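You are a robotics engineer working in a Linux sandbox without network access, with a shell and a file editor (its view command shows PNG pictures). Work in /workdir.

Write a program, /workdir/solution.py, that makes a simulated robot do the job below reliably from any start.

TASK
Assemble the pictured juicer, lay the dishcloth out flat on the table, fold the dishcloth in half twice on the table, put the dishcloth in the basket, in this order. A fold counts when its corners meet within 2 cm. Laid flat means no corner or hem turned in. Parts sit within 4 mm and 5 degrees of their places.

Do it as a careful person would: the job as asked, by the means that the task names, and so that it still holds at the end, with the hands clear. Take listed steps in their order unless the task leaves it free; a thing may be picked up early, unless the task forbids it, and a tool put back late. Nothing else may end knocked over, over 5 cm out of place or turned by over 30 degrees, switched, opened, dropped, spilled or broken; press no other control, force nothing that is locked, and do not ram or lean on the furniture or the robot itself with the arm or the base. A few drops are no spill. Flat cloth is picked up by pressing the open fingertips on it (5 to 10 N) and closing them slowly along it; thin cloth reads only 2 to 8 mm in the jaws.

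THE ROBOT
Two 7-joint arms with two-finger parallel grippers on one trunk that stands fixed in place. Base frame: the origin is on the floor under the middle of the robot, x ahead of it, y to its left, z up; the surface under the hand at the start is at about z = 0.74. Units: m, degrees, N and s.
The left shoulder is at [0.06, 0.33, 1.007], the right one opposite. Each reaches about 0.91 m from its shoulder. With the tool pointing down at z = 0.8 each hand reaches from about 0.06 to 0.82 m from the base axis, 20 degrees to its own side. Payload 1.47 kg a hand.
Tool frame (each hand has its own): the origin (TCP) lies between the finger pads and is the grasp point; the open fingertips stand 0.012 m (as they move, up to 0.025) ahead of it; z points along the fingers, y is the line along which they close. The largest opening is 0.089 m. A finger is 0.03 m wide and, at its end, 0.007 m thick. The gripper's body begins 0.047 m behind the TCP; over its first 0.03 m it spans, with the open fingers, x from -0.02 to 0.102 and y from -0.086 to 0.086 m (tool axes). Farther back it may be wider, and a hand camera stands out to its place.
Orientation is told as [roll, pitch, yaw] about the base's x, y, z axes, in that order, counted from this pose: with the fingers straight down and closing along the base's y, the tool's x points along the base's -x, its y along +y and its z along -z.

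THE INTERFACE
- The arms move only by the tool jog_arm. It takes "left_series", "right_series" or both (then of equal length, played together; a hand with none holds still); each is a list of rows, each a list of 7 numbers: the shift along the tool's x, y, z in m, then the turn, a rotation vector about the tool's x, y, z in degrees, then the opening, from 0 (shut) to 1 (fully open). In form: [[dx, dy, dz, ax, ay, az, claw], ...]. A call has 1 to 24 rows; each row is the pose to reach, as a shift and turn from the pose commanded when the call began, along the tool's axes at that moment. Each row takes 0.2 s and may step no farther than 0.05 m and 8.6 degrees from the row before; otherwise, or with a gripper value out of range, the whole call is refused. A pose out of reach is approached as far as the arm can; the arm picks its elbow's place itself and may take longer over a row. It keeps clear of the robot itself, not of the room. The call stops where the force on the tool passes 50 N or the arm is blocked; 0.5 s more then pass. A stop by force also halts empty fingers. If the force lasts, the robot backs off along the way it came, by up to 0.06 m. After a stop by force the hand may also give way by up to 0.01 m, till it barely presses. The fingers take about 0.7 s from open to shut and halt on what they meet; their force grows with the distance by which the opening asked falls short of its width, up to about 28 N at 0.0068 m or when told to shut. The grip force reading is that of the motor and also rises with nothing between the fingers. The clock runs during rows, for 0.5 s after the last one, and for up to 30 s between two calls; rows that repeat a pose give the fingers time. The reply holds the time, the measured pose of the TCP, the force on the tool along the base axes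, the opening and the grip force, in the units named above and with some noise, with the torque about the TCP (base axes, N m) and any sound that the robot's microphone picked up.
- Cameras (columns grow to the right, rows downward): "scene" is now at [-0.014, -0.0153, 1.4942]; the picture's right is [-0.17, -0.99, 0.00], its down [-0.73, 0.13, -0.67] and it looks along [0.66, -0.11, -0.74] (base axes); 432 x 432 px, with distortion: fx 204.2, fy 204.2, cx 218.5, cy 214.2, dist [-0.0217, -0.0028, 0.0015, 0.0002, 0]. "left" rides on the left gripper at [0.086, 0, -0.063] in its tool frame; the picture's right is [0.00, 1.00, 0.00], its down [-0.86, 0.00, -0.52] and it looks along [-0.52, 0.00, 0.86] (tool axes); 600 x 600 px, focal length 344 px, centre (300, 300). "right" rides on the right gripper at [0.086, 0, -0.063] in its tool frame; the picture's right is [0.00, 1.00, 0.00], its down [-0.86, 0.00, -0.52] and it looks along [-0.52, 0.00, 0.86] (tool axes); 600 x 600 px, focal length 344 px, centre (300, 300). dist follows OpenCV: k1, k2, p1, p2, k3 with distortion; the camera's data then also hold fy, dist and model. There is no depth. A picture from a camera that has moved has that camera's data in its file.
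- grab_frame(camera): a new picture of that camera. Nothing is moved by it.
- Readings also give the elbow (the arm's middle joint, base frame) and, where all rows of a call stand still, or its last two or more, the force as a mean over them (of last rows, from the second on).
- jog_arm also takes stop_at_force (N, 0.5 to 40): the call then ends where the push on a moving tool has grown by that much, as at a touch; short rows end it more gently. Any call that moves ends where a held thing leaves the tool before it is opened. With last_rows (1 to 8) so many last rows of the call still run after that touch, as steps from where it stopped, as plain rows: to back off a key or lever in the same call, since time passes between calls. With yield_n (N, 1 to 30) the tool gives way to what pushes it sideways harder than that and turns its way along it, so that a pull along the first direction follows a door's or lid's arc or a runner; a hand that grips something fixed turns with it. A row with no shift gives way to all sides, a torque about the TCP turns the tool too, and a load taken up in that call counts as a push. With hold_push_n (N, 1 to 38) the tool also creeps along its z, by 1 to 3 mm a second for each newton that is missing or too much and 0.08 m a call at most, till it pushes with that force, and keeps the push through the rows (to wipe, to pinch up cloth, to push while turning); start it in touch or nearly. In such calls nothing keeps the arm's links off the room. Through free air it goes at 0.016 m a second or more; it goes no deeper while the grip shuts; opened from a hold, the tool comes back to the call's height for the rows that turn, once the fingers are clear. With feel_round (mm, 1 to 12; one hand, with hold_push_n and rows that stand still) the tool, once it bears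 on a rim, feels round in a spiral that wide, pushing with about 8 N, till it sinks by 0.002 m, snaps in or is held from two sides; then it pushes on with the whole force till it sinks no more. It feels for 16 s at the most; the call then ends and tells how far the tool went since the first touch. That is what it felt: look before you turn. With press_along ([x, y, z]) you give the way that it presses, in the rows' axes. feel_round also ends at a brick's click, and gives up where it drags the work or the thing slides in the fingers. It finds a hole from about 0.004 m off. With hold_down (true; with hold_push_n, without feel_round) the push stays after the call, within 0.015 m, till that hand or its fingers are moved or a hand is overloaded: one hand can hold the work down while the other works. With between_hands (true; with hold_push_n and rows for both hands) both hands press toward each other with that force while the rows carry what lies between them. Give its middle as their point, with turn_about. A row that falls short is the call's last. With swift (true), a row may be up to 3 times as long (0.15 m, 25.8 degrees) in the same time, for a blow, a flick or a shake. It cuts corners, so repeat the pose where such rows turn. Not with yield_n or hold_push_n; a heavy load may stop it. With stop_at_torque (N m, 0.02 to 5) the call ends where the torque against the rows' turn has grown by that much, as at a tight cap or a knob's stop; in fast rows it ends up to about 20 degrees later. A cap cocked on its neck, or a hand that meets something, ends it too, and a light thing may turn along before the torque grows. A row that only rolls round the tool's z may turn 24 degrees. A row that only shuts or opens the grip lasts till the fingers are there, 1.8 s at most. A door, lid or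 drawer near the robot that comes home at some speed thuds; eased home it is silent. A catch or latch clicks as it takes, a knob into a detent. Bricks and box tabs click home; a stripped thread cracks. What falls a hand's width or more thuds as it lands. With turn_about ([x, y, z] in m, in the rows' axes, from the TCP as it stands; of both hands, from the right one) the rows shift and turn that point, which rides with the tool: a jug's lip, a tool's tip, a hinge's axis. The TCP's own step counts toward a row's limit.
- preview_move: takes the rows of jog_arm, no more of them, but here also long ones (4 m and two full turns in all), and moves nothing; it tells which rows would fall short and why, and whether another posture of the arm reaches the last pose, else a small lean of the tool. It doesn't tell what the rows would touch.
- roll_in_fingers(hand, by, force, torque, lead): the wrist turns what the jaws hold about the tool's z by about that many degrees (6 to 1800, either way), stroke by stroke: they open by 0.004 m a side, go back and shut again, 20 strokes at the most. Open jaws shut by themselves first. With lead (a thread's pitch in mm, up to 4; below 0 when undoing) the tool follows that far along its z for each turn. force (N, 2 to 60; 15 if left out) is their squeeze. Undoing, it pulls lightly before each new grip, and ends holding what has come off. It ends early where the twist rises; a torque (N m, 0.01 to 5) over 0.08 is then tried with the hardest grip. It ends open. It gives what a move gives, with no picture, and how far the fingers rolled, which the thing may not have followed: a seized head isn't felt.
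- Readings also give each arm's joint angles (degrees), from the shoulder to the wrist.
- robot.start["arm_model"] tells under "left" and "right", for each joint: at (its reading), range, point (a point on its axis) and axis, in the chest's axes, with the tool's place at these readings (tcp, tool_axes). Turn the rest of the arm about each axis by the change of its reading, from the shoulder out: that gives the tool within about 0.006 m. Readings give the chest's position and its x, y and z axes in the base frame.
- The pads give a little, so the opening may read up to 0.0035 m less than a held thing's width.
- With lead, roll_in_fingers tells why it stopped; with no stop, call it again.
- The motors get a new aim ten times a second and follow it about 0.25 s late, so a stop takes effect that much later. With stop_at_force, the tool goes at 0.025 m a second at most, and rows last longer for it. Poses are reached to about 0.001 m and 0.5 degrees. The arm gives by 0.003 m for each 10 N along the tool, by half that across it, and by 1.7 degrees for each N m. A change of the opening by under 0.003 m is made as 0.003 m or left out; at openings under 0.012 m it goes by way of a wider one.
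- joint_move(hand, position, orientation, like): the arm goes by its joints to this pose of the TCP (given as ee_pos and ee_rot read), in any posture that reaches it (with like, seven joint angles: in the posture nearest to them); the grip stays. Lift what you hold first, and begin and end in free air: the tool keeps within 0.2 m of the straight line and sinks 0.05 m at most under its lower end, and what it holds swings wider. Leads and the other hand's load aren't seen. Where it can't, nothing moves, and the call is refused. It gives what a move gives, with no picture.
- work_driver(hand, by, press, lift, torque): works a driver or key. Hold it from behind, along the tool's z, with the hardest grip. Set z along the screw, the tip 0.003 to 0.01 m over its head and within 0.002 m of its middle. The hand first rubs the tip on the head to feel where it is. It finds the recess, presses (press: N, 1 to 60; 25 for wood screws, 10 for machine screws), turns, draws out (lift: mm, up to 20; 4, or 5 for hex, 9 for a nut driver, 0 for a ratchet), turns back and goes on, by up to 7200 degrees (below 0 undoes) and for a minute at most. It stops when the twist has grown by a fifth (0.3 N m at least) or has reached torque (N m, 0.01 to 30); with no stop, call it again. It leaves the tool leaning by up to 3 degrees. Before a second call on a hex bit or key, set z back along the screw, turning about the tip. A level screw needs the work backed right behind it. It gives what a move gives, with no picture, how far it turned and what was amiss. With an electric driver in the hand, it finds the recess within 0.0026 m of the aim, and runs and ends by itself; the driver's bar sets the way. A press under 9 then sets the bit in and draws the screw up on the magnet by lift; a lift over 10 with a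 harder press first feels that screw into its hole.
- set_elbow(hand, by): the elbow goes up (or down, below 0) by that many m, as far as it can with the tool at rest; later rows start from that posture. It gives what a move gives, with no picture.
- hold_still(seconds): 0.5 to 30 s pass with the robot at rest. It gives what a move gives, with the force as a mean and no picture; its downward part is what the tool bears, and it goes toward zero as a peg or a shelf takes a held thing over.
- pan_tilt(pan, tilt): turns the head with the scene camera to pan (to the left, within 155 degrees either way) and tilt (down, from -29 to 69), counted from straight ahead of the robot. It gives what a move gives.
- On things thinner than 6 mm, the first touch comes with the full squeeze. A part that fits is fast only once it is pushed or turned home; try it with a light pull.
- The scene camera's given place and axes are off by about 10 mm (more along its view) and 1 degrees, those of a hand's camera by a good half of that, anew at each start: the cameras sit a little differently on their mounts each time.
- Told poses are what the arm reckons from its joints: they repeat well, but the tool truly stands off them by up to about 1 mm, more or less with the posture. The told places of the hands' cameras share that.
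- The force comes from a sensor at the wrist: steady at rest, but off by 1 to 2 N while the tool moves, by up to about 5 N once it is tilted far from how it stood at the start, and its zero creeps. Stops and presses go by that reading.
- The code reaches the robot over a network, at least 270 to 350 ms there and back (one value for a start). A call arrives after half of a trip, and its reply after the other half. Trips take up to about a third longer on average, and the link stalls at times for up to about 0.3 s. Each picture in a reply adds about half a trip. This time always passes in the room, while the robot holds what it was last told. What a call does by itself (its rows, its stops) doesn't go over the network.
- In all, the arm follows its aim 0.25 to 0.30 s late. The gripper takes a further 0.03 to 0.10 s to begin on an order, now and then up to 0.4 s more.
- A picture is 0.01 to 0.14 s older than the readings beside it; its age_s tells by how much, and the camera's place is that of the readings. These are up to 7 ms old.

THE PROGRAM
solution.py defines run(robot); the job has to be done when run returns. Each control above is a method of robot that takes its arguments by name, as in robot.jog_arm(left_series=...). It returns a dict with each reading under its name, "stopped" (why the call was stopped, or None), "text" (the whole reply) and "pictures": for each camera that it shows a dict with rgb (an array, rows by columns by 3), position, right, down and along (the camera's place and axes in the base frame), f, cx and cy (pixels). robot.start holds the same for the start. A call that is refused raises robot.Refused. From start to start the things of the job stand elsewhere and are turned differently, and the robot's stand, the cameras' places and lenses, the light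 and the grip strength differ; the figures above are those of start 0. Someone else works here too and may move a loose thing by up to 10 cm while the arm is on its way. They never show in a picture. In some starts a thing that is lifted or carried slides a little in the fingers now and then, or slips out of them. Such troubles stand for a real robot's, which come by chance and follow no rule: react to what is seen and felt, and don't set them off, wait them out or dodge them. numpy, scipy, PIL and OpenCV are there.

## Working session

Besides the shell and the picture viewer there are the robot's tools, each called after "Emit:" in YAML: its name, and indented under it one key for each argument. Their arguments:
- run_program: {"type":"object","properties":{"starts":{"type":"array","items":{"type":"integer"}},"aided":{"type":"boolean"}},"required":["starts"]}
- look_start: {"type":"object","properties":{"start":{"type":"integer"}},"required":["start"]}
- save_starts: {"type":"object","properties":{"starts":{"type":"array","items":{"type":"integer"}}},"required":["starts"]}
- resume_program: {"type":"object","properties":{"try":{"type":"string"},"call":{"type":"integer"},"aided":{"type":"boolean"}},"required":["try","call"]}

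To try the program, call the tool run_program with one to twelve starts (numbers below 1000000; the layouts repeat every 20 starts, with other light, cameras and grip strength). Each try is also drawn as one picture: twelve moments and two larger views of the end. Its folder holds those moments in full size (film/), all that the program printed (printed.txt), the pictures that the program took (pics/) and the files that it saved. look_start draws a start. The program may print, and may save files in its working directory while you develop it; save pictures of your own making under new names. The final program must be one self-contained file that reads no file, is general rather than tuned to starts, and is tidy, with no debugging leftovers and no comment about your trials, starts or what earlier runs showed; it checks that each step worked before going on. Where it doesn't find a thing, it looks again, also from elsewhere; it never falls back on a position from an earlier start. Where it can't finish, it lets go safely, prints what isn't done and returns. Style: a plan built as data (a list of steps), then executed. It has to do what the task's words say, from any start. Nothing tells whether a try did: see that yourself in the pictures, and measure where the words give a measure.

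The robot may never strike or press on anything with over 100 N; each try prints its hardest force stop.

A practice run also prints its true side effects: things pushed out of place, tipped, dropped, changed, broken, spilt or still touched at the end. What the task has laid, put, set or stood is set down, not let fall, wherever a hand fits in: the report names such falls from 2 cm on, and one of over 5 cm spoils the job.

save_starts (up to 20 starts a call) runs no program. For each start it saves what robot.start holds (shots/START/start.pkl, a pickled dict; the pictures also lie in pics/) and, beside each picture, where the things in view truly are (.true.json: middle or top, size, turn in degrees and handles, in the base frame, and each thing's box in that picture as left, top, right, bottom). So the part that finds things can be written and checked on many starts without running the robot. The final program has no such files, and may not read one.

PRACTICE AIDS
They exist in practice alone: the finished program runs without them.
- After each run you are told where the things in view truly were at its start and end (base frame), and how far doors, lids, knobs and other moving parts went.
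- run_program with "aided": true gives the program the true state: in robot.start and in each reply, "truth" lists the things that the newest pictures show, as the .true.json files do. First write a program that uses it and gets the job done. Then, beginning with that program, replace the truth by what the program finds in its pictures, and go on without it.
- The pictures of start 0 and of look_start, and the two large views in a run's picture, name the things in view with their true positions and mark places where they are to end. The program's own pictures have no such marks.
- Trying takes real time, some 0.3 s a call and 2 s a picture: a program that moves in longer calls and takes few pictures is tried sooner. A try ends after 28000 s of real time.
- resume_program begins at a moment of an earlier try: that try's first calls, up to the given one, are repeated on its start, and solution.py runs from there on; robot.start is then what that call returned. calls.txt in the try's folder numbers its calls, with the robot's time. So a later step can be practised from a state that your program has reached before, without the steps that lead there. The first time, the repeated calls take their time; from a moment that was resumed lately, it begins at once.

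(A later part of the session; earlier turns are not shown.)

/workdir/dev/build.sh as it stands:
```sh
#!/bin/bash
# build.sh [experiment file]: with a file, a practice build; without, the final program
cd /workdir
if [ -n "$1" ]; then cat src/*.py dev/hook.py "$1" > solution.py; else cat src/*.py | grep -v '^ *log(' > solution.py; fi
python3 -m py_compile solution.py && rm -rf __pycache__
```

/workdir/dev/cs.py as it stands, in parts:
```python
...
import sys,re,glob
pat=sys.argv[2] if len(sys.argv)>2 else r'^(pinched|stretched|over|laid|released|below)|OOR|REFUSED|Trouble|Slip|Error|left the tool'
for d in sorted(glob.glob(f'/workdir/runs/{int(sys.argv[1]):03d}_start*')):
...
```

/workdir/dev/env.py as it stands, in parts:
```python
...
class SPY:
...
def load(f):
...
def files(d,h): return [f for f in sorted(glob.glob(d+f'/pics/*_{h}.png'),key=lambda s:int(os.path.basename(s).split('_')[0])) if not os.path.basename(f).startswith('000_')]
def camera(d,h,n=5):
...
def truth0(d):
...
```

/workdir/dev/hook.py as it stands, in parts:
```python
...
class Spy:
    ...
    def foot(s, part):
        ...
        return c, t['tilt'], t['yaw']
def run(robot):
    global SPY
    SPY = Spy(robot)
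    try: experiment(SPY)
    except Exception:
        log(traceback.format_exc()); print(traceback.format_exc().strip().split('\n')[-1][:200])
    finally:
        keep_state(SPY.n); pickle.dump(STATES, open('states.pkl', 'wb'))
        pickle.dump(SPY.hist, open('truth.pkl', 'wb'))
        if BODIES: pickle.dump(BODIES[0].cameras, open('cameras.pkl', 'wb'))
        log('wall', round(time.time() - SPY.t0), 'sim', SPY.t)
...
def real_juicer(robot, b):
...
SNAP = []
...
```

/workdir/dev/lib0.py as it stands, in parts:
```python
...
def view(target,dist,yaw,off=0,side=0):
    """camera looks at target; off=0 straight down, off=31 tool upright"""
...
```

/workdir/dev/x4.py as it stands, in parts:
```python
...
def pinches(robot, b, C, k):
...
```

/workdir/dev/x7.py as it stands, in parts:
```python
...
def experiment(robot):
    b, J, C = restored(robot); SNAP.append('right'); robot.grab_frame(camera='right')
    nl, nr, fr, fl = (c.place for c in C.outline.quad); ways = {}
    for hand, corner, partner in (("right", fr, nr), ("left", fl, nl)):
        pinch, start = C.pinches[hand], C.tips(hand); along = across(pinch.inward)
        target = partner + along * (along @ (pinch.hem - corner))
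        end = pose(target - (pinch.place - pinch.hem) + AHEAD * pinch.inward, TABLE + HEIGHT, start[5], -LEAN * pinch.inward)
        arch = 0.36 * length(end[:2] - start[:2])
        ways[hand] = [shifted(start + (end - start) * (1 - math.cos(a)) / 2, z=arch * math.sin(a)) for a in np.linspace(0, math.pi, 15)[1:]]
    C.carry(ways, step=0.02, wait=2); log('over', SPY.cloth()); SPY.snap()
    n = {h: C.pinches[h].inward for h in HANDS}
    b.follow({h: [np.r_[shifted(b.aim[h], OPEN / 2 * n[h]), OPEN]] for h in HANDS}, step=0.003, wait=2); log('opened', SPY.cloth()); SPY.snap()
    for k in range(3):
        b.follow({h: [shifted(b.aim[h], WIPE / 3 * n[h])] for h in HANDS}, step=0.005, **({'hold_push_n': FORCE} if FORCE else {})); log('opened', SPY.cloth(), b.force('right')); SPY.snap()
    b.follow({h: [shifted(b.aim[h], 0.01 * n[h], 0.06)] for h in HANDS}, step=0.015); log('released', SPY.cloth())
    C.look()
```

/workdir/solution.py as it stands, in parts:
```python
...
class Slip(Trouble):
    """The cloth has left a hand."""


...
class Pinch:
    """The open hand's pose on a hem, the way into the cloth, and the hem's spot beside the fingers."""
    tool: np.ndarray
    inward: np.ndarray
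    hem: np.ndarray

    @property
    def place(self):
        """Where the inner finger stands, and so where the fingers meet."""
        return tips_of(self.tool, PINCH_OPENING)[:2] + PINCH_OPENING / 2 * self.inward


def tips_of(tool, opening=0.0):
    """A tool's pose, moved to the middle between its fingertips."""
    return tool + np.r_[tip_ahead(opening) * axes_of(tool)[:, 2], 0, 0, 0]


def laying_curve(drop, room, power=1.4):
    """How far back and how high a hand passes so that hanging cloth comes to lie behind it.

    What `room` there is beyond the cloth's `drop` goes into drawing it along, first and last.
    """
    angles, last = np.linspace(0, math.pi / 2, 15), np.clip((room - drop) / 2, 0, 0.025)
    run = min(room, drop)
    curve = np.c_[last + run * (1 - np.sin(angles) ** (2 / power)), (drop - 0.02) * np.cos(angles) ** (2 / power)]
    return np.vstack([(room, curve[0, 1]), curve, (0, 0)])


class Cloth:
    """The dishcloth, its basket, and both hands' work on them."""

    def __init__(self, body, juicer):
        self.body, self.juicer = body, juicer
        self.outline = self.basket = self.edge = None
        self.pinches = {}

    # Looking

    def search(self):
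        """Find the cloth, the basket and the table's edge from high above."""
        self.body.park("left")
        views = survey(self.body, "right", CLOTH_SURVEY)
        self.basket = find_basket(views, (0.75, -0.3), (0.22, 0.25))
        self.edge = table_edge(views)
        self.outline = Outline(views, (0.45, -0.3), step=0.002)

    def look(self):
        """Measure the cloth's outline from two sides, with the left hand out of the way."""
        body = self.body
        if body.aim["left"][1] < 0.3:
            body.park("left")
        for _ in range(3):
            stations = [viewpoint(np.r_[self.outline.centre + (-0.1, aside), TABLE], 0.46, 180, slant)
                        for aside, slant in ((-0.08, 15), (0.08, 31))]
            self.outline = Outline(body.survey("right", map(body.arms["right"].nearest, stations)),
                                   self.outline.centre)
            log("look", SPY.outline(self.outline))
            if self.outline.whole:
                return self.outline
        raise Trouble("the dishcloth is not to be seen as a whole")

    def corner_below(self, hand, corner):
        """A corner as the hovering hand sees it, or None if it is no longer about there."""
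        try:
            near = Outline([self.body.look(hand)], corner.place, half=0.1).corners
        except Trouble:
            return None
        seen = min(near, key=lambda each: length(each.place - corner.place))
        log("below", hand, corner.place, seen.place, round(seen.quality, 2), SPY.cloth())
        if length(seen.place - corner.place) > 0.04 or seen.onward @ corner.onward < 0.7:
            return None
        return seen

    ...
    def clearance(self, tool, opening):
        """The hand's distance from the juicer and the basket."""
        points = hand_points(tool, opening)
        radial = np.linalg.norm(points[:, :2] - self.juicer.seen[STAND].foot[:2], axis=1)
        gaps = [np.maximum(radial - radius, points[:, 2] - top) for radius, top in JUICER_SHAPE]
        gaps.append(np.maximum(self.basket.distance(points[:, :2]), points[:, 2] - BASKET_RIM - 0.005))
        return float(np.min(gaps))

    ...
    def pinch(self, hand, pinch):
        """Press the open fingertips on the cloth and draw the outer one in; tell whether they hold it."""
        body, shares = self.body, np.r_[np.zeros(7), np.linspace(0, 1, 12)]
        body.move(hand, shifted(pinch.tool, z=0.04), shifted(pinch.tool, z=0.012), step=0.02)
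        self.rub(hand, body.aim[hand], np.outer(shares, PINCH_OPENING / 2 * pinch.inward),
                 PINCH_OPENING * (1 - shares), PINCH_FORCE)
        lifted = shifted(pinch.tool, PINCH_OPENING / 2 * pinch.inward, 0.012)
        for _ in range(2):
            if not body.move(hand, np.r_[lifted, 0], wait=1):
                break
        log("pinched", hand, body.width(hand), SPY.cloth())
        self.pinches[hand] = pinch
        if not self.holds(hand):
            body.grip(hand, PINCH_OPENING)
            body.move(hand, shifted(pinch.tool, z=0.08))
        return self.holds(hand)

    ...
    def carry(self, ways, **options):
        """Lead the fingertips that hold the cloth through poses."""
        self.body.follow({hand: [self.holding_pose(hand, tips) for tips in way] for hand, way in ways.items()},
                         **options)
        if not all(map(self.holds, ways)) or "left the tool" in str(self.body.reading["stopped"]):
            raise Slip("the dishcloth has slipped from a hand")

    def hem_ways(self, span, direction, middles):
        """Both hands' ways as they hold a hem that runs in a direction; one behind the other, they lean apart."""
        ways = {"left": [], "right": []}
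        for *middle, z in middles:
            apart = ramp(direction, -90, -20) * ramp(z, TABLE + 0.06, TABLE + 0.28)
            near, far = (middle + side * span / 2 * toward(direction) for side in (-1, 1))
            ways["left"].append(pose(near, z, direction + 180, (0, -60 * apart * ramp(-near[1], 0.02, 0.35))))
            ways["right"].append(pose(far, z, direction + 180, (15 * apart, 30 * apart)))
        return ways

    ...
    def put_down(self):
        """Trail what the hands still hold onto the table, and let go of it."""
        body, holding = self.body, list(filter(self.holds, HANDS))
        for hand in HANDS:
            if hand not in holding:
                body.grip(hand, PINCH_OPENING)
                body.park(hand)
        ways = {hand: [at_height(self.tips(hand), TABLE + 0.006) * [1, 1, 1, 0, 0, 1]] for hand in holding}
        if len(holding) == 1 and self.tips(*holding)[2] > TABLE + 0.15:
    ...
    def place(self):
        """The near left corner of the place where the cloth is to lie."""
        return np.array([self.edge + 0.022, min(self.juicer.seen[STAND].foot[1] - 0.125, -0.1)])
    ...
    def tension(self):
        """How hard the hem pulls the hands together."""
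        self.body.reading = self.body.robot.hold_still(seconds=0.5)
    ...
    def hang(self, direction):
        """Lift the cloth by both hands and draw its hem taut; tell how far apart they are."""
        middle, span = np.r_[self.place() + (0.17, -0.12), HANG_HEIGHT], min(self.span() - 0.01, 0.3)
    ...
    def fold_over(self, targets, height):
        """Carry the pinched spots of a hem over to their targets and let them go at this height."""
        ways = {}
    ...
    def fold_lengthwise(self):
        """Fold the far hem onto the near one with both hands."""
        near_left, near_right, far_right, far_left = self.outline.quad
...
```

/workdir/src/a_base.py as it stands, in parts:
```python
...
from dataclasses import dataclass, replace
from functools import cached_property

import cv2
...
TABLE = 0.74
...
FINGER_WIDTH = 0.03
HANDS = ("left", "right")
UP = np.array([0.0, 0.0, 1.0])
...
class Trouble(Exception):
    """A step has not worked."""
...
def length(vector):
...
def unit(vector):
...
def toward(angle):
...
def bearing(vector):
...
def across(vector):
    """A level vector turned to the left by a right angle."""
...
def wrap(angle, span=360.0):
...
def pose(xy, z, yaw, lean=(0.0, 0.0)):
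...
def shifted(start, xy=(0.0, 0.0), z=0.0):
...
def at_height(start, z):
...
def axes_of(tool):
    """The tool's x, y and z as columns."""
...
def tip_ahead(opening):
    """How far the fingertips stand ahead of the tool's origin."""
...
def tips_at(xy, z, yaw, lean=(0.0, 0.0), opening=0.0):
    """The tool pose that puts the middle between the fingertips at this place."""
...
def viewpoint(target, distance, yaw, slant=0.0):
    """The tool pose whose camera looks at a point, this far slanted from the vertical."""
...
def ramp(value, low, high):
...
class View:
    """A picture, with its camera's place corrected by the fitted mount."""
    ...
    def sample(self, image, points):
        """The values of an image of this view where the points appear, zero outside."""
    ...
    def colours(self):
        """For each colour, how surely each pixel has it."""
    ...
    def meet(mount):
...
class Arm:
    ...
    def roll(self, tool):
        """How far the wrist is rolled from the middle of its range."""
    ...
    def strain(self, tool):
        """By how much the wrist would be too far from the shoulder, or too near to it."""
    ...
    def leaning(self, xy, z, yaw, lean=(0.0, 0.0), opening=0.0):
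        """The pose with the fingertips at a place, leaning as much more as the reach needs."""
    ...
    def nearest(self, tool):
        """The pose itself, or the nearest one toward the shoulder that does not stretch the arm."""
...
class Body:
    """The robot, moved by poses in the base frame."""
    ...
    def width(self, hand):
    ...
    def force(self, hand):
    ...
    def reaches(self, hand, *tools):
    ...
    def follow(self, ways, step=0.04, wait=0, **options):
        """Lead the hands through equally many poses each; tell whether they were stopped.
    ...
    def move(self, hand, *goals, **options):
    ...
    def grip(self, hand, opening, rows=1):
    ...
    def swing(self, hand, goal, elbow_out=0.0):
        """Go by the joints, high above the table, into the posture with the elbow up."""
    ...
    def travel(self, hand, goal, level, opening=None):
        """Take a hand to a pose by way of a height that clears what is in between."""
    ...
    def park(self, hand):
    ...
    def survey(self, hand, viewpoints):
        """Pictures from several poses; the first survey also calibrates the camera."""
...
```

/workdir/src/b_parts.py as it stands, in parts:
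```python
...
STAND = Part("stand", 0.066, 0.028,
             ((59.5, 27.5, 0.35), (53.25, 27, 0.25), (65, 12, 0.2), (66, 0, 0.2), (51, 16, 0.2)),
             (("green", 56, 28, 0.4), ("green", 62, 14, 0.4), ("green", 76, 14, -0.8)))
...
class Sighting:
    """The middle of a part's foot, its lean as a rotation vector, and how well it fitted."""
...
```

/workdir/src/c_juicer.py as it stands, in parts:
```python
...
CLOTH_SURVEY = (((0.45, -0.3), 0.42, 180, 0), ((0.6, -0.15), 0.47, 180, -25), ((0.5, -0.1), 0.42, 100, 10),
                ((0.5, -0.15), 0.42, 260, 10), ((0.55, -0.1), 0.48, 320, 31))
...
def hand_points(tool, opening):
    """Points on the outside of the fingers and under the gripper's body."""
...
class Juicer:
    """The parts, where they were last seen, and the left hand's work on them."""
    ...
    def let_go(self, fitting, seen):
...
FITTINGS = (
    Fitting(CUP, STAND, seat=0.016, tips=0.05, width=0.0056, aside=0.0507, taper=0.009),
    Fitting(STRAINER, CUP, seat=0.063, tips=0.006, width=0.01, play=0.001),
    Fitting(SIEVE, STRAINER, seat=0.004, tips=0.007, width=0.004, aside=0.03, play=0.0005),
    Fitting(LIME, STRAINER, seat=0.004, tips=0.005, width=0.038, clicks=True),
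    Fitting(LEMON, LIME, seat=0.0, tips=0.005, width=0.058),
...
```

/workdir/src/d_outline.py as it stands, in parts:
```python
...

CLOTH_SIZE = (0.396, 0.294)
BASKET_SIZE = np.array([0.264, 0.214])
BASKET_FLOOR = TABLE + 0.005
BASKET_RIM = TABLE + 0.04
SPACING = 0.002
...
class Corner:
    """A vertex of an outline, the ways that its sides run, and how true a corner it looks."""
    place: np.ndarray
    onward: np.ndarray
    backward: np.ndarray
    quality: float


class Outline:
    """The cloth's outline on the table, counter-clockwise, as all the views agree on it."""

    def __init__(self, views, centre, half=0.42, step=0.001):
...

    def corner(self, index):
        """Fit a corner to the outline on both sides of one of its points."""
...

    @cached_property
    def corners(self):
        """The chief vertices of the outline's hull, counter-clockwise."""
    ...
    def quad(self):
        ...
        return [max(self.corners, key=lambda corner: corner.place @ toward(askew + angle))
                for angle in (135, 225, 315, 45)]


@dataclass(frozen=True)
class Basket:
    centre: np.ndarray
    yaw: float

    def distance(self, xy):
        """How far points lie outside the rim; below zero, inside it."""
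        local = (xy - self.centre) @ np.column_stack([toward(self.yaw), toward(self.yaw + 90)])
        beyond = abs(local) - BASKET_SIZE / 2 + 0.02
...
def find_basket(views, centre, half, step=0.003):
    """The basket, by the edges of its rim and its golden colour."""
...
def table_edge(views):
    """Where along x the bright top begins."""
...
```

```bash
cd /workdir && cp -r src dev/src_028 && python3 - <<'EOF'
s=open('src/d_outline.py').read()
s=s.replace('''CLOTH_SIZE = (0.396, 0.294)
''','''CLOTH_SIZE = np.array([0.396, 0.294])
''')
s=s.replace('''    """A vertex of an outline, the ways that its sides run, and how true a corner it looks."""
    place: np.ndarray
    onward: np.ndarray
    backward: np.ndarray
    quality: float
''','''    """A vertex of an outline, the ways that its sides run, and how true a corner it looks.

    With a sense, it is a plain spot of a hem, and its ways lead along the hem and into the cloth.
    """
    place: np.ndarray
    onward: np.ndarray
    backward: np.ndarray
    quality: float
    sense: int = 0
''')
a=s.index('    def corner(self, index):'); b=s.index('    @cached_property\n    def corners')
s=s[:a]+'''    def index_of(self, place):
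        return int(np.argmin(np.linalg.norm(self.points - place, axis=1)))

    def side(self, index, sense):
        """The line through the next points in one sense: its middle, way, bend and height."""
        near = (index + sense * np.arange(3, 19)) % len(self.points)
        middle = self.points[near].mean(0)
        _, spread, axes = np.linalg.svd(self.points[near] - middle)
        way = axes[0] * np.sign(axes[0] @ (middle - self.points[index]))
        return middle, way, spread[1] / 4, self.raised[near].mean()

    def corner(self, index):
        """Fit a corner to the outline on both sides of one of its points."""
        (first, second), (onward, backward), bends, heights = zip(self.side(index, 1), self.side(index, -1))
        skew = wrap(bearing(backward) - bearing(onward) - 90)
        place = first + onward * np.linalg.lstsq(np.c_[onward, -backward], second - first)[0][0]
        blunt = np.linalg.norm(self.points - place, axis=1).min()
        return Corner(place if blunt < 0.005 else self.points[index], onward, backward,
                      flawless(skew / 20, sum(bends) / 0.002, blunt / 0.006, sum(heights) / 0.014))

    def hem_spot(self, index, sense):
        _, way, bend, height = self.side(index, sense)
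        return Corner(self.points[index], way, sense * across(way), flawless(bend / 0.001, height / 0.004), sense)

    def hem_from(self, corner, sense):
        """Spots along the outline from a corner, as far as it keeps its direction."""
        start, last = self.index_of(corner.place), corner.onward if sense > 0 else corner.backward
        for count in range(20, int(CLOTH_SIZE[0] / SPACING), 5):
            spot = self.hem_spot((start + sense * count) % len(self.points), -sense)
            if -spot.onward @ last < 0.95 or -spot.onward @ unit(spot.place - corner.place) < 0.85:
                return
            last = -spot.onward
            yield spot

    def same_as(self, corner):
        """This outline's corner or spot that matches one seen before, or None."""
        if corner.sense:
            seen = self.hem_spot(self.index_of(corner.place), corner.sense)
        else:
            seen = min(self.corners, key=lambda each: length(each.place - corner.place))
        return seen if length(seen.place - corner.place) < 0.04 and seen.onward @ corner.onward > 0.7 else None

    def shows_in(self, view):
        """Whether the cloth still lies as it did."""
        normals = np.gradient(self.points, axis=0)[:, ::-1] * (-1, 1) / SPACING
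        rings = np.array([np.c_[self.points + aside * normals, np.full(len(normals), TABLE + 0.002)]
                          for aside in (0.007, -0.014)])
        shown = view.sample(view.unhidden, rings).min(0) > 0.9
        inside, outside = view.sample(view.colours["red"], rings)[:, shown] > 0.5
        log("shows", shown.sum(), (inside & ~outside).mean())
        return (inside & ~outside).sum() >= 0.75 * shown.sum()

'''+s[b:]
s=s.replace('''class Outline:
''','''def flawless(*flaws):
    return 1 / (1 + sum(flaw ** 2 for flaw in flaws))


class Outline:
''')
s=s.replace('''                for angle in (135, 225, 315, 45)]
''','''                for angle in (135, 225, 315, 45)]

    def is_rectangle(self, size, under, over):
        """Whether it has four straight sides of this size, give or take, with its length along y."""
        corners = np.array([corner.place for corner in self.quad])
        sides = np.roll(corners, -1, 0) - corners
        excess = np.linalg.norm(sides, axis=1).reshape(2, 2) - size
        depths = np.array([(self.points - corner) @ across(unit(side)) for corner, side in zip(corners, sides)])
        log("rect", excess.ravel(), depths.min(0).min().round(4), depths.min(0).max().round(4), [round(c.quality, 2) for c in self.quad])
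        return bool((excess > -np.array(under)).all() and (excess < over).all() and abs(depths.min(0)).max() < 0.016)
''')
open('src/d_outline.py','w').write(s)
EOF
cat > src/e_cloth.py <<'EOF'


# ---------------------------------------------------------------- handling the cloth

PINCH_OPENING = 0.042
PINCH_FORCE = 8
PINCH_PITCHES = (0, 6, -6, 12, -12, 18, -18)
PINCH_DEPTHS = (-0.005, 0.002)
CORNER_INSETS = (0.011, 0.024, 0.04, 0.055)
FLAP = PINCH_OPENING + PINCH_DEPTHS[0]
JUICER_SHAPE = ((0.095, TABLE + 0.11), (0.068, TABLE + 0.15), (0.03, TABLE + 0.18))
HANG_HEIGHT = TABLE + 0.39
SLIDE_OPENING = 0.08
BESIDE_BASE = -0.51
OVERHANG = 0.04
SCOOP_LEAN = 45
SCOOP_PATH = ((-0.07, 0.03), (-0.07, -0.048), (-0.009, -0.048), (-0.007, 0.0))


class Slip(Trouble):
    """The cloth has left a hand."""


@dataclass(frozen=True)
class Pinch:
    """The open hand's pose on a hem, the way into the cloth, and the hem's spot beside the fingers."""
    tool: np.ndarray
    inward: np.ndarray
    hem: np.ndarray

    @property
    def flap(self):
        """The way from the hem to the inner finger, where the fingers meet."""
        return tips_of(self.tool, PINCH_OPENING)[:2] + PINCH_OPENING / 2 * self.inward - self.hem


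def pinch_at(hem, inward, yaw, depth, tilt=2, pitch=0):
    """A pinch with the outer finger `depth` inside a hem, at a yaw near the given one."""
    yaw += wrap(bearing(across(inward)) - yaw, 180)
    tool = tips_at(hem + (depth + PINCH_OPENING / 2) * inward, TABLE + FINGER_WIDTH / 2 * abs(toward(pitch)[1]),
                   yaw, pitch * toward(yaw) + tilt * inward, PINCH_OPENING)
    return Pinch(tool, inward, hem)


def tips_of(tool, opening=0.0):
    """A tool's pose, moved to the middle between its fingertips."""
    return tool + np.r_[tip_ahead(opening) * axes_of(tool)[:, 2], 0, 0, 0]


def laying_curve(drop, room, power=1.4):
    """How far back and how high a hand passes so that hanging cloth comes to lie behind it.

    What `room` there is beyond the cloth's `drop` goes into drawing it along, first and last.
    """
    angles, last = np.linspace(0, math.pi / 2, 15), np.clip((room - drop) / 2, 0, 0.025)
    run = min(room, drop)
    curve = np.c_[last + run * (1 - np.sin(angles) ** (2 / power)), (drop - 0.02) * np.cos(angles) ** (2 / power)]
    return np.vstack([(room, curve[0, 1]), curve, (0, 0)])


class Cloth:
    """The dishcloth, its basket, and both hands' work on them."""

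    def __init__(self, body, juicer):
        self.body, self.juicer = body, juicer
        self.outline = self.basket = self.edge = None
        self.pinches, self.tried = {}, []

    # Looking

    def search(self):
        """Find the cloth, the basket and the table's edge from high above."""
        self.body.park("left")
        views = survey(self.body, "right", CLOTH_SURVEY)
        self.basket = find_basket(views, (0.75, -0.3), (0.22, 0.25))
        self.edge = table_edge(views)
        self.outline = Outline(views, (0.45, -0.3), step=0.002)

    def views_of(self, xy, *stations):
        """Pictures by the right hand from stations (shift, slant), with the left hand out of the way."""
        if self.body.aim["left"][1] < 0.3:
            self.body.park("left")
        tools = [viewpoint(np.r_[xy + shift, TABLE], 0.46, 180, slant) for shift, slant in stations]
        return self.body.survey("right", map(self.body.arms["right"].nearest, tools))

    def look(self):
        """Measure the cloth's outline from two sides; look farther afield if it is not to be seen."""
        for _ in range(3):
            views = self.views_of(self.outline.centre, ((-0.1, -0.08), 15), ((-0.1, 0.08), 31))
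            try:
                self.outline = Outline(views, self.outline.centre)
            except Trouble:
                self.search()
                continue
            log("look", SPY.outline(self.outline))
            if self.outline.whole:
                return self.outline
        raise Trouble("the dishcloth is not to be seen as a whole")

    def basket_views(self):
        return self.views_of(self.basket.centre, ((0, -0.08), -10), ((0, 0.08), -15))

    def corner_below(self, hand, corner):
        """A corner as the hovering hand sees it, or None if it is no longer about there."""
        try:
            seen = Outline([self.body.look(hand)], corner.place, half=0.1).same_as(corner)
        except Trouble:
            return None
        log("below", hand, corner.place, seen and (seen.place, round(seen.quality, 2)), SPY.cloth())
        return seen

    # Pinching

    def clearance(self, tool, opening):
        """The hand's distance from the juicer and the basket."""
        points = hand_points(tool, opening)
        radial = np.linalg.norm(points[:, :2] - self.juicer.seen[STAND].foot[:2], axis=1)
        gaps = [np.maximum(radial - radius, points[:, 2] - top) for radius, top in JUICER_SHAPE]
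        gaps.append(np.maximum(self.basket.distance(points[:, :2]), points[:, 2] - BASKET_RIM - 0.005))
        return float(np.min(gaps))

    def plan_corner(self, hand, corner, yaw, depth=PINCH_DEPTHS[0]):
        """A pinch with room and reach on that side of a corner which runs along the yaw, or None."""
        arm = self.body.arms[hand]
        hem, side = sorted((corner.onward, corner.backward), key=lambda way: -abs(way @ toward(yaw)))
        inward = across(hem) * np.sign(across(hem) @ side)
        for deeper, inset, pitch in itertools.product((0, 0.01, 0.02), CORNER_INSETS, PINCH_PITCHES):
            pinch = pinch_at(corner.place + inset * hem, inward, yaw, depth + deeper, pitch=pitch)
            if (not arm.strain(pinch.tool) and not arm.strain(shifted(pinch.tool, z=0.08))
                    and self.clearance(pinch.tool, PINCH_OPENING) > 0.004 and self.body.reaches(hand, pinch.tool)):
                return pinch
        return None

    def hover(self, hand, tool, opening=PINCH_OPENING, elbow_out=0.0):
        body, level = self.body, self.juicer.level()
        if elbow_out:
            body.swing(hand, body.arms[hand].nearest(at_height(tool, level + 0.05)), elbow_out)
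        body.travel(hand, shifted(tool, z=0.08), level, opening)

    def pinch(self, hand, pinch):
        """Press the open fingertips on the cloth and draw the outer one in; tell whether they hold it."""
        body, drawn = self.body, PINCH_OPENING / 2 * pinch.inward
        body.move(hand, shifted(pinch.tool, z=0.04), shifted(pinch.tool, z=0.012), step=0.02)
        tool, shares = body.aim[hand], np.r_[np.zeros(7), np.linspace(0, 1, 12)]
        body.move(hand, *(np.r_[shifted(tool, share * drawn), (1 - share) * PINCH_OPENING] for share in shares),
                  wait=2, hold_push_n=PINCH_FORCE, press_along=(-UP @ axes_of(tool)).tolist())
        for _ in range(2):
            if not body.move(hand, np.r_[shifted(pinch.tool, drawn, 0.012), 0], wait=1):
                break
        log("pinched", hand, body.width(hand), SPY.cloth())
        self.pinches[hand] = pinch
        if not self.holds(hand):
            body.grip(hand, PINCH_OPENING)
            body.move(hand, shifted(pinch.tool, z=0.08))
        return self.holds(hand)

    def holds(self, hand):
        return self.body.opening[hand] == 0 and 0.0007 < self.body.width(hand) < 0.02

    def take_corner(self, hand, corner, yaw, elbow_out=0.0):
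        """Look at a corner from close by and pinch it; tell how far it had moved."""
        pinch, seen = self.plan_corner(hand, corner, yaw), corner
        if pinch:
            self.hover(hand, pinch.tool, elbow_out=elbow_out)
        for depth in PINCH_DEPTHS:
            seen = pinch and self.corner_below(hand, seen)
            pinch = seen and self.plan_corner(hand, seen, yaw, depth)
            if pinch and self.pinch(hand, pinch):
                return length(seen.place - corner.place)
        raise Trouble(f"the {hand} hand has not got hold of the dishcloth")

    def slide(self, spot, *moves):
        """Press on the cloth and lead it over the table through moves (place, twist)."""
        body = self.body
        tool = tips_at(spot, TABLE + 0.004, 180 + wrap(bearing(across(self.outline.lengthwise)), 180),
                       opening=SLIDE_OPENING)
        self.hover("right", tool, SLIDE_OPENING)
        if not self.outline.shows_in(body.look("right")):
            return False
        body.move("right", shifted(tool, z=0.008), step=0.02)
        body.move("right", body.aim["right"], wait=9, hold_push_n=4)
        pressed = body.aim["right"]
        for place, twist in moves:
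            goal = at_height(pressed + pose(place - spot, 0, twist), body.aim["right"][2])
            body.move("right", goal, step=0.008, hold_push_n=4)
        body.move("right", shifted(body.aim["right"], z=0.06))
        return True

    # Carrying

    def tips(self, hand):
        return tips_of(self.body.aim[hand])

    def holding_pose(self, hand, tips):
        return self.body.arms[hand].leaning(tips[:2], tips[2], tips[5], tips[3:5])

    def carry(self, ways, **options):
        """Lead the fingertips that hold the cloth through poses."""
        self.body.follow({hand: [self.holding_pose(hand, tips) for tips in way] for hand, way in ways.items()},
                         **options)
        if not all(map(self.holds, ways)) or "left the tool" in str(self.body.reading["stopped"]):
            raise Slip("the dishcloth has slipped from a hand")

    def hem_ways(self, span, direction, middles):
        """Both hands' ways as they hold a hem that runs in a direction; one behind the other, they lean apart."""
        ways = {"left": [], "right": []}
        for *middle, z in middles:
            apart = ramp(direction, -90, -20) * ramp(z, TABLE + 0.06, TABLE + 0.28)
            near, far = (middle + side * span / 2 * toward(direction) for side in (-1, 1))
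            ways["left"].append(pose(near, z, direction + 180, (0, -60 * apart * ramp(-near[1], 0.02, 0.35))))
            ways["right"].append(pose(far, z, direction + 180, (15 * apart, 30 * apart)))
        return ways

    def smooth_out(self, outwards):
        """Let go by pressing on the table and pushing the hem outward with the leading finger."""
        body, shares = self.body, np.r_[np.zeros(4), np.linspace(0, 1, 12)]
        body.follow({hand: [np.r_[shifted(body.aim[hand], opening / 2 * way), opening]
                            for opening in shares * PINCH_OPENING] for hand, way in outwards.items()},
                    wait=1, hold_push_n=4)
        body.follow({hand: [shifted(body.aim[hand], z=0.06)] for hand in outwards}, step=0.015)
        log("released", SPY.cloth())

    def wipe_out(self, outwards):
        """Let go of a hem that has been turned over, and stroke it flat with the trailing finger."""
        body, ways = self.body, {}
        for hand, way in outwards.items():
            opened = shifted(body.aim[hand], PINCH_OPENING / 2 * way)
            ways[hand] = [np.r_[opened, PINCH_OPENING], shifted(opened, (length(self.pinches[hand].flap) + 0.016) * way)]
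        body.follow(ways, step=0.004)
        body.follow({hand: [shifted(body.aim[hand], z=0.06)] for hand in outwards}, step=0.02)
        log("released", SPY.cloth())

    def outward(self, hand):
        """Where the side of the hand is that was outside the hem as it pinched."""
        pinch = self.pinches[hand]
        return -toward(bearing(pinch.inward) + self.body.aim[hand][5] - pinch.tool[5])

    def put_down(self):
        """Trail what the hands still hold onto the table, and let go of it."""
        body, holding = self.body, list(filter(self.holds, HANDS))
        for hand in HANDS:
            if hand not in holding:
                body.grip(hand, max(body.opening[hand], PINCH_OPENING))
                body.park(hand)
        ways = {hand: [at_height(self.tips(hand), TABLE + 0.006) * [1, 1, 1, 0, 0, 1]] for hand in holding}
        outwards = {hand: self.outward(hand) for hand in holding}
        if len(holding) == 1 and self.tips(*holding)[2] > TABLE + 0.1:
            end = self.place() + (0.15, -0.05)
            ways[holding[0]] = [pose(end - (0, back), TABLE + 0.006 + up, 180) for back, up in laying_curve(0.42, 0.4)]
            outwards[holding[0]] = toward(90)
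        if holding:
            body.follow({hand: [self.holding_pose(hand, tips) for tips in way] for hand, way in ways.items()}, step=0.03)
            self.smooth_out(outwards)

    # Spreading

    def place(self):
        """The near left corner of the place where the cloth is to lie."""
        return np.array([self.edge + 0.022, min(self.juicer.seen[STAND].foot[1] - 0.125, -0.1)])

    def sides(self):
        """Pairs of spots that may share a hem, each with its merit."""
        corners = self.outline.corners
        for (count, first), (other, second) in itertools.permutations(enumerate(corners), 2):
            way = unit(second.place - first.place)
            facing = ramp(min(first.onward @ way, -second.backward @ way), 0.3, 0.8)
            yield first, second, facing * (1.0 if (other - count) % len(corners) == 1 else 0.5)
        for corner, sense in itertools.product(corners, (1, -1)):
            for spot in self.outline.hem_from(corner, sense):
                yield corner, spot, 0.35 * ramp(length(spot.place - corner.place), 0.05, 0.3)

    def best_side(self):
        """The two spots that most surely share a hem and that the hands can take, the left hand's first."""
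        choices = []
        for *pair, merit in self.sides():
            left, right = sorted(pair, key=lambda spot: spot.place @ toward(-45))
            places, apart = np.r_[left.place, right.place], length(left.place - right.place)
            merit *= left.quality * right.quality * ramp(apart, 0.14, 0.2) * ramp(apart, 0.45, 0.41)
            choices.append((merit * 0.5 ** sum(length(places - each) < 0.06 for each in self.tried), left, right))
        for merit, left, right in sorted(choices, key=lambda choice: -choice[0]):
            yaw = bearing(right.place - left.place) + 180
            if merit > 0.004 and self.plan_corner("left", left, yaw) and self.plan_corner("right", right, yaw):
                log("side", round(merit, 3), left.place, left.sense, right.place, right.sense)
                self.tried.append(np.r_[left.place, right.place])
                return left, right
        return None

    def span(self):
        return length(self.tips("right")[:3] - self.tips("left")[:3])

    def tension(self):
        """How hard the hem pulls the hands together."""
        self.body.reading = self.body.robot.hold_still(seconds=0.5)
        return (self.body.force("left") - self.body.force("right")) @ unit(
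            self.tips("right")[:3] - self.tips("left")[:3]) / 2

    def hang(self, direction):
        """Lift the cloth by both hands and draw its hem taut; tell how far apart they are."""
        middle, span = np.r_[self.place() + (0.17, -0.12), HANG_HEIGHT], min(self.span() - 0.01, 0.3)
        self.carry({hand: [at_height(self.tips(hand), TABLE + 0.1), *way]
                    for hand, way in self.hem_ways(span, direction, [middle]).items()}, step=0.03, wait=3)
        slack = self.tension()
        log("hung", span, slack, SPY.cloth())
        for _ in range(5):
            self.carry(self.hem_ways(0.42, direction, [middle]), stop_at_force=3, step=0.01)
            pull = self.tension() - slack
            log("stretched", self.span(), pull, SPY.cloth())
            if pull > 1 or self.span() > 0.41:
                break
        return self.span() - pull / 600 - 0.002

    def shake_out(self, left, right):
        """Take the cloth by two spots of a hem, let it hang and lay it down again."""
        direction = bearing(right.place - left.place)
        self.take_corner("right", right, direction + 180, elbow_out=0.18)
        self.carry({"right": [pose(self.tips("right"), TABLE + 0.03, self.tips("right")[5], (0, 30))]})
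        self.take_corner("left", left, direction + 180)
        span = self.hang(np.clip(direction, -90, -20))
        direction, way, (long, wide) = ((0, toward(90), CLOTH_SIZE) if span < 0.31
                                        else (-90, toward(180), CLOTH_SIZE[::-1]))
        end = np.r_[self.place() + wide / 2 * toward(direction) - FLAP * way, TABLE + 0.008]
        for room in np.arange(long + 0.05, long - 0.15, -0.01):
            middles = [end + np.r_[-back * way, up] for back, up in laying_curve(long - FLAP, room)]
            ways = self.hem_ways(span, direction, [middles[0] + 0.04 * UP, *middles])
            if not self.body.arms["left"].strain(self.holding_pose("left", ways["left"][0])):
                break
        self.carry({hand: way[:1] for hand, way in ways.items()}, step=0.03, wait=4)
        log("over", room, SPY.cloth())
        self.carry({hand: way[1:] for hand, way in ways.items()}, step=0.045)
        log("laid", SPY.cloth())
        turned_over = direction and self.outward("right") @ way < 0
        (self.wipe_out if turned_over else self.smooth_out)(dict.fromkeys(HANDS, way))

    def draw_out(self):
        """Lift the cloth with the right hand, by a corner if one can be had, and trail it onto the table."""
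        for corner in sorted(self.outline.corners, key=lambda corner: -corner.quality):
            yaw = 180 + wrap(bearing(corner.onward), 180)
            if self.plan_corner("right", corner, yaw):
                log("draw", corner.place)
                self.take_corner("right", corner, yaw)
                self.carry({"right": [at_height(self.tips("right"), HANG_HEIGHT)]}, step=0.03)
                return self.put_down()
        raise Trouble("no corner of the dishcloth can be taken")

    def spread(self):
        """Shake the cloth out until it is seen to lie flat."""
        for _ in range(14):
            outline = self.look()
            if outline.is_rectangle(CLOTH_SIZE, 0.014, 0.01) and min(corner.quality for corner in outline.quad) > 0.4:
                return
            side = self.best_side()
            try:
                self.shake_out(*side) if side else self.draw_out()
            except Trouble:
                log("SLIP", sys.exc_info()[1])
                self.put_down()
        raise Trouble("the dishcloth does not lie flat")

    # Folding

    def fold_over(self, targets, height):
        """Carry the pinched spots of a hem over to their targets and let them go at this height."""
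        ways = {}
        for hand, target in targets.items():
            start = self.tips(hand)
            end = pose(target - self.pinches[hand].flap, TABLE + height, start[5])
            arch = 0.36 * length(end[:2] - start[:2])
            ways[hand] = [shifted(start + (end - start) * (1 - math.cos(angle)) / 2, z=arch * math.sin(angle))
                          for angle in np.linspace(0, math.pi, 15)[1:]]
        self.carry(ways, step=0.02, wait=1)
        log("over", SPY.cloth())
        self.wipe_out({hand: -self.outward(hand) for hand in targets})

    def fold_lengthwise(self):
        """Fold the far hem onto the near one with both hands."""
        near_left, near_right, far_right, far_left = self.outline.quad
        targets = {}
        for hand, corner, partner in (("right", far_right, near_right), ("left", far_left, near_left)):
            if self.take_corner(hand, corner, 90) > 0.012:
                raise Trouble("the dishcloth has moved")
            pinch = self.pinches[hand]
            along = across(pinch.inward)
            targets[hand] = partner.place + along * (along @ (pinch.hem - corner.place))
        self.fold_over(targets, 0.008)
        if not self.look().is_rectangle(CLOTH_SIZE / (1, 2), (0.016, 0.012), (0.012, 0.006)):
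            raise Trouble("the corners of the first fold do not meet")

    def ends(self):
        """The middles of the cloth's left and right ends."""
        near_left, near_right, far_right, far_left = (corner.place for corner in self.outline.quad)
        return (near_left + far_left) / 2, (near_right + far_right) / 2

    def fold_across(self):
        """Fold the left end onto the right one with the right hand, after making room beside the juicer."""
        for _ in range(4):
            left, right = self.ends()
            way = unit(right - left)
            pinch = pinch_at(left, way, 180, PINCH_DEPTHS[0], tilt=7)
            if self.clearance(pinch.tool, PINCH_OPENING) < 0.008:
                shift = next(each * toward(-90) for each in np.arange(0.02, 1, 0.01)
                             if self.clearance(shifted(pinch.tool, (0, -each)), PINCH_OPENING) > 0.02)
                self.slide(right - 0.08 * way, (right - 0.08 * way + shift, 0))
            else:
                self.hover("right", pinch.tool)
                if self.outline.shows_in(self.body.look("right")) and self.pinch("right", pinch):
                    self.fold_over({"right": right - 0.013 * way}, 0.014)
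                    break
            self.look()
        if not self.look().is_rectangle(CLOTH_SIZE / 2, (0.016, 0.014), (0.006, 0.012)):
            raise Trouble("the corners of the second fold do not meet")

    # Stowing

    def jut_out(self):
        """Turn the folded cloth and slide its open end over the table's edge, beside the robot's base."""
        for _ in range(3):
            left, right = self.ends()
            middle, twist = (left + right) / 2, wrap(180 - bearing(right - left))
            turning = np.array([self.edge + 0.135, middle[1]])
            end = np.array([self.edge - OVERHANG + length(right - left) / 2, BESIDE_BASE])
            if self.slide(middle, (turning, 0), (turning, twist), (np.r_[turning[0], end[1]], twist), (end, twist)):
                self.outline.centre = end
                return
            self.look()
        raise Trouble("the dishcloth keeps moving")

    def scoop(self):
        """Take the end that juts out between the fingers, from below and above."""
        def jaws(low, opening):
            x, z = np.add(low, (self.edge, TABLE)) + opening / 2 * toward(SCOOP_LEAN)
            return np.r_[tips_at((x, self.outline.centre[1]), z, 90, (SCOOP_LEAN, 0), opening), opening]

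        body, way = self.body, [jaws(low, 0.085) for low in SCOOP_PATH]
        body.move("right", way[0])
        if body.move("right", *way[1:], step=0.012):
            raise Trouble("the right hand is held up at the table's edge")
        body.move("right", *(jaws(SCOOP_PATH[-1], opening) for opening in np.linspace(0.085, 0, 10)), wait=3)
        self.pinches["right"] = pinch_at(self.outline.centre, toward(0), 90, 0)
        log("scooped", body.width("right"), SPY.cloth())

    def stow(self):
        """Take the folded cloth by its open end and lay it in the basket."""
        self.basket = find_basket(self.basket_views(), self.basket.centre, 0.13)
        self.jut_out()
        self.scoop()
        start, way = self.tips("right"), toward(self.basket.yaw)
        drop = CLOTH_SIZE[0] / 2 - OVERHANG
        end = self.basket.centre + (CLOTH_SIZE[0] / 4 - OVERHANG - 0.008) * way
        lifting = [pose(start[:2] + (back, 0), start[2] + up, 90, start[3:5] * (1 - up / drop))
                   for back, up in laying_curve(drop, drop - 0.03)[::-1]]
        laying = [pose(end - back * way, BASKET_FLOOR + 0.012 + up, self.basket.yaw + 270, -15 * way * (1 - up / drop))
                  for back, up in laying_curve(drop + 0.01, drop - 0.02)]
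        high = BASKET_RIM + drop + 0.045
        self.carry({"right": [*lifting, at_height(lifting[-1], high), at_height(laying[0], high)]}, step=0.02, wait=3)
        log("over", SPY.cloth())
        SPY.snap()
        self.carry({"right": laying}, step=0.02)
        self.body.grip("right", 0.024)
        self.body.move("right", shifted(self.body.aim["right"], 0.015 * way, 0.06), step=0.01)
        views = self.basket_views()
        self.basket, self.outline = find_basket(views, self.basket.centre, 0.05), Outline(views, self.basket.centre)
        log("look", SPY.outline(self.outline))
        log("stowed", self.basket.distance(self.outline.points).max())
        if self.basket.distance(self.outline.points).max() > 0.01:
            raise Trouble("the dishcloth is not in the basket")
EOF
cat > src/f_plan.py <<'EOF'


# ---------------------------------------------------------------- the plan

SPREAD = "lay the dishcloth out flat"
SETBACKS = 5


@dataclass(frozen=True)
class Step:
    """An action that raises Trouble unless it has worked, and the step to go back to in that case."""
    goal: str
    action: Callable
    back_to: str = ""


def make_plan(body, juicer, cloth):
    return [
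        Step("find the juicer's parts", juicer.search),
        Step("true up the left camera", juicer.true_up),
        *(Step(f"fit the {fitting.part.name}", partial(juicer.fit, fitting)) for fitting in FITTINGS),
        Step("find the dishcloth and the basket", cloth.search),
        Step(SPREAD, cloth.spread),
        Step("fold the dishcloth once", cloth.fold_lengthwise, back_to=SPREAD),
        Step("fold the dishcloth again", cloth.fold_across, back_to=SPREAD),
        Step("put the dishcloth in the basket", cloth.stow, back_to=SPREAD),
        Step("take the hands clear", partial(body.park, "right")),
    ]


def execute(plan, let_go):
    """Work through the steps; tell which are not done."""
    goals, count, setbacks = [step.goal for step in plan], 0, 0
    while count < len(plan):
        step = plan[count]
        try:
            log("STEP", step.goal)
            step.action()
            count += 1
        except Trouble as trouble:
            print(f"could not {step.goal}: {trouble}")
            log("TROUBLE", trouble)
            let_go()
            setbacks += 1
            if setbacks > SETBACKS:
                break
            count = goals.index(step.back_to or step.goal)
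    return goals[count:]


def run(robot):
    body = Body(robot)
    juicer = Juicer(body)
    cloth = Cloth(body, juicer)
    undone = execute(make_plan(body, juicer, cloth), cloth.put_down)
    print("not done: " + "; ".join(undone) if undone else "done")
EOF
python3 - <<'EOF'
s=open('/workdir/src/a_base.py').read()
s=s.replace("from functools import cached_property\n","from functools import cached_property, partial\nfrom typing import Callable\n")
open('/workdir/src/a_base.py','w').write(s)
s=open('/workdir/dev/hook.py').read()
s=s.replace("def run(robot):\n    global SPY","real_run = run\ndef run(robot):\n    global SPY")
open('/workdir/dev/hook.py','w').write(s)
EOF
cat > dev/x3.py <<'EOF'
def experiment(robot):
    global SETBACKS
    SETBACKS = 0; SNAP.append('right')
    b = Body(robot); J = real_juicer(robot, b); C = Cloth(b, J)
    shake = C.shake_out; rounds = []
    def limited(*a):
        rounds.append(1)
        if len(rounds) > 5: raise RuntimeError('rounds')
        shake(*a)
    C.shake_out = limited
    print(execute(make_plan(b, J, C)[9:], C.put_down), len(rounds))
EOF
cat > dev/t_side.py <<'EOF'
"""offline: flatness and side choice on the looks of a run"""
exec(open('/workdir/dev/env.py').read())
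import re
def log(*a): print('   ',*a)
class R: pass
for d in sorted(glob.glob(f'/workdir/runs/{int(sys.argv[1]):03d}_start*')):
    F=files(d,'right'); cam=camera(d,'right'); k=0; idx=[]; s=int(d.split('start')[1])
    for l in open(d+'/log.txt'):
        if 'pic right' in l: k+=1; n=re.match(r'  #(\d+)',l)[1]
        if l.startswith('look'): idx.append((k-1,n))
    off=len(F)-k
    r=R(); r.start=pickle.load(open(f'/workdir/shots/{s%20}/start.pkl','rb')); b=Body(r)
    T=truth0(d); J=Juicer(b); J.seen[STAND]=Sighting(np.r_[T['juicer stand']['centre'][:2],TABLE]); C=Cloth(b,J)
    t=T.get('basket') or T['linen tray']; C.basket=Basket(np.array((t.get('centre') or t['top'])[:2]),t['yaw'])
    for i,n in idx:
        V=[View(load(F[j+off]),*cam) for j in (i-1,i)]
        C.outline=O=Outline(V,(0.45,-0.3)); t0=time.time(); C.tried=[]
        print(s,n,O.is_rectangle(CLOTH_SIZE,.014,.01)); C.best_side(); print('    t',round(time.time()-t0,1))
EOF
python3 dev/t_side.py 19 2>&1 | grep -v '^    t 0' | head -70
```

```text
    rect [-0.163  -0.0478 -0.2351 -0.0726] -0.0576 0.031 [np.float64(0.77), np.float64(0.26), np.float64(0.15), np.float64(0.77)]
20 38 False
    side 0.59 [ 0.3303 -0.266 ] 0 [ 0.5063 -0.4004] 0
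    rect [-0.0478  0.0002 -0.0038 -0.0029] -0.0272 0.0016 [np.float64(0.27), np.float64(0.8), np.float64(0.74), np.float64(0.66)]
20 67 False
    side 0.492 [ 0.4997 -0.1611] 0 [ 0.4983 -0.5533] 0
    rect [-0.1875 -0.0387 -0.2524 -0.0345] -0.031 0.0246 [np.float64(0.86), np.float64(0.39), np.float64(0.17), np.float64(0.82)]
21 38 False
    side 0.706 [ 0.4644 -0.0959] 0 [ 0.6734 -0.2498] 0
    rect [-0.0105 -0.0034 -0.0032 -0.0077] -0.0066 0.0064 [np.float64(0.87), np.float64(0.92), np.float64(0.78), np.float64(0.88)]
21 67 True
    side 0.8 [ 0.3608 -0.1073] 0 [ 0.351  -0.4927] 0
    rect [-0.181  -0.0353 -0.2197 -0.0484] -0.0328 0.0291 [np.float64(0.83), np.float64(0.38), np.float64(0.2), np.float64(0.84)]
22 38 False
    side 0.697 [ 0.4183 -0.1025] 0 [ 0.6233 -0.2376] 0
    rect [-0.0004  0.0017 -0.0031 -0.0088] -0.0057 0.0215 [np.float64(0.78), np.float64(0.88), np.float64(0.75), np.float64(0.81)]
22 73 False
    side 0.687 [ 0.3346 -0.0996] 0 [ 0.335  -0.4952] 0
    rect [-0.1594 -0.0261 -0.2449 -0.0674] -0.0469 0.0374 [np.float64(0.82), np.float64(0.36), np.float64(0.4), np.float64(0.52)]
24 37 False
    side 0.428 [ 0.3265 -0.0998] 0 [ 0.5462 -0.1552] 0
    rect [-0.0842 -0.1505 -0.2205  0.0541] -0.0223 0.0122 [np.float64(0.27), np.float64(0.1), np.float64(0.53), np.float64(0.77)]
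24 66 False
    side 0.239 [ 0.3253 -0.1789] -1 [ 0.5912 -0.3379] 0
    rect [-0.0718 -0.0374 -0.0935 -0.135 ] -0.0431 0.0222 [np.float64(0.23), np.float64(0.71), np.float64(0.75), np.float64(0.66)]
24 98 False
    side 0.249 [ 0.4428 -0.1405] 0 [ 0.5652 -0.4171] 0
    rect [-0.1756 -0.0233 -0.2719 -0.0476] -0.0354 0.0273 [np.float64(0.84), np.float64(0.34), np.float64(0.39), np.float64(0.73)]
26 38 False
    side 0.61 [ 0.397  -0.2965] 0 [ 0.6086 -0.4228] 0
    rect [-0.0549 -0.1938 -0.1911 -0.0185] -0.0265 0.0376 [np.float64(0.45), np.float64(0.78), np.float64(0.3), np.float64(0.25)]
26 73 False
    side 0.133 [ 0.322 -0.136] 0 [ 0.5052 -0.4237] 0
    rect [-0.0544 -0.294  -0.1029 -0.027 ] -0.0466 0.0 [np.float64(0.53), np.float64(0.82), np.float64(0.82), np.float64(0.63)]
26 95 False
    side 0.258 [ 0.6061 -0.15  ] 0 [ 0.5046 -0.425 ] 0
    rect [-0.179  -0.0576 -0.2221 -0.0518] -0.0305 0.0436 [np.float64(0.9), np.float64(0.34), np.float64(0.31), np.float64(0.7)]
31 38 False
    side 0.633 [ 0.2691 -0.2601] 0 [ 0.5066 -0.3076] 0
    rect [-0.0899 -0.2207 -0.061  -0.134 ] -0.0519 0.018 [np.float64(0.14), np.float64(0.59), np.float64(0.86), np.float64(0.26)]
31 72 False
    side 0.228 [ 0.377  -0.1602] 0 [ 0.4283 -0.4912] 0
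    rect [-0.0766 -0.1341 -0.1186  0.0138] -0.0218 0.0153 [np.float64(0.31), np.float64(0.11), np.float64(0.77), np.float64(0.78)]
31 101 False
    side 0.196 [ 0.3185 -0.197 ] -1 [ 0.4961 -0.3953] 0
```

```bash
cd /workdir && dev/build.sh dev/x3.py
```

```text
(no output)
```

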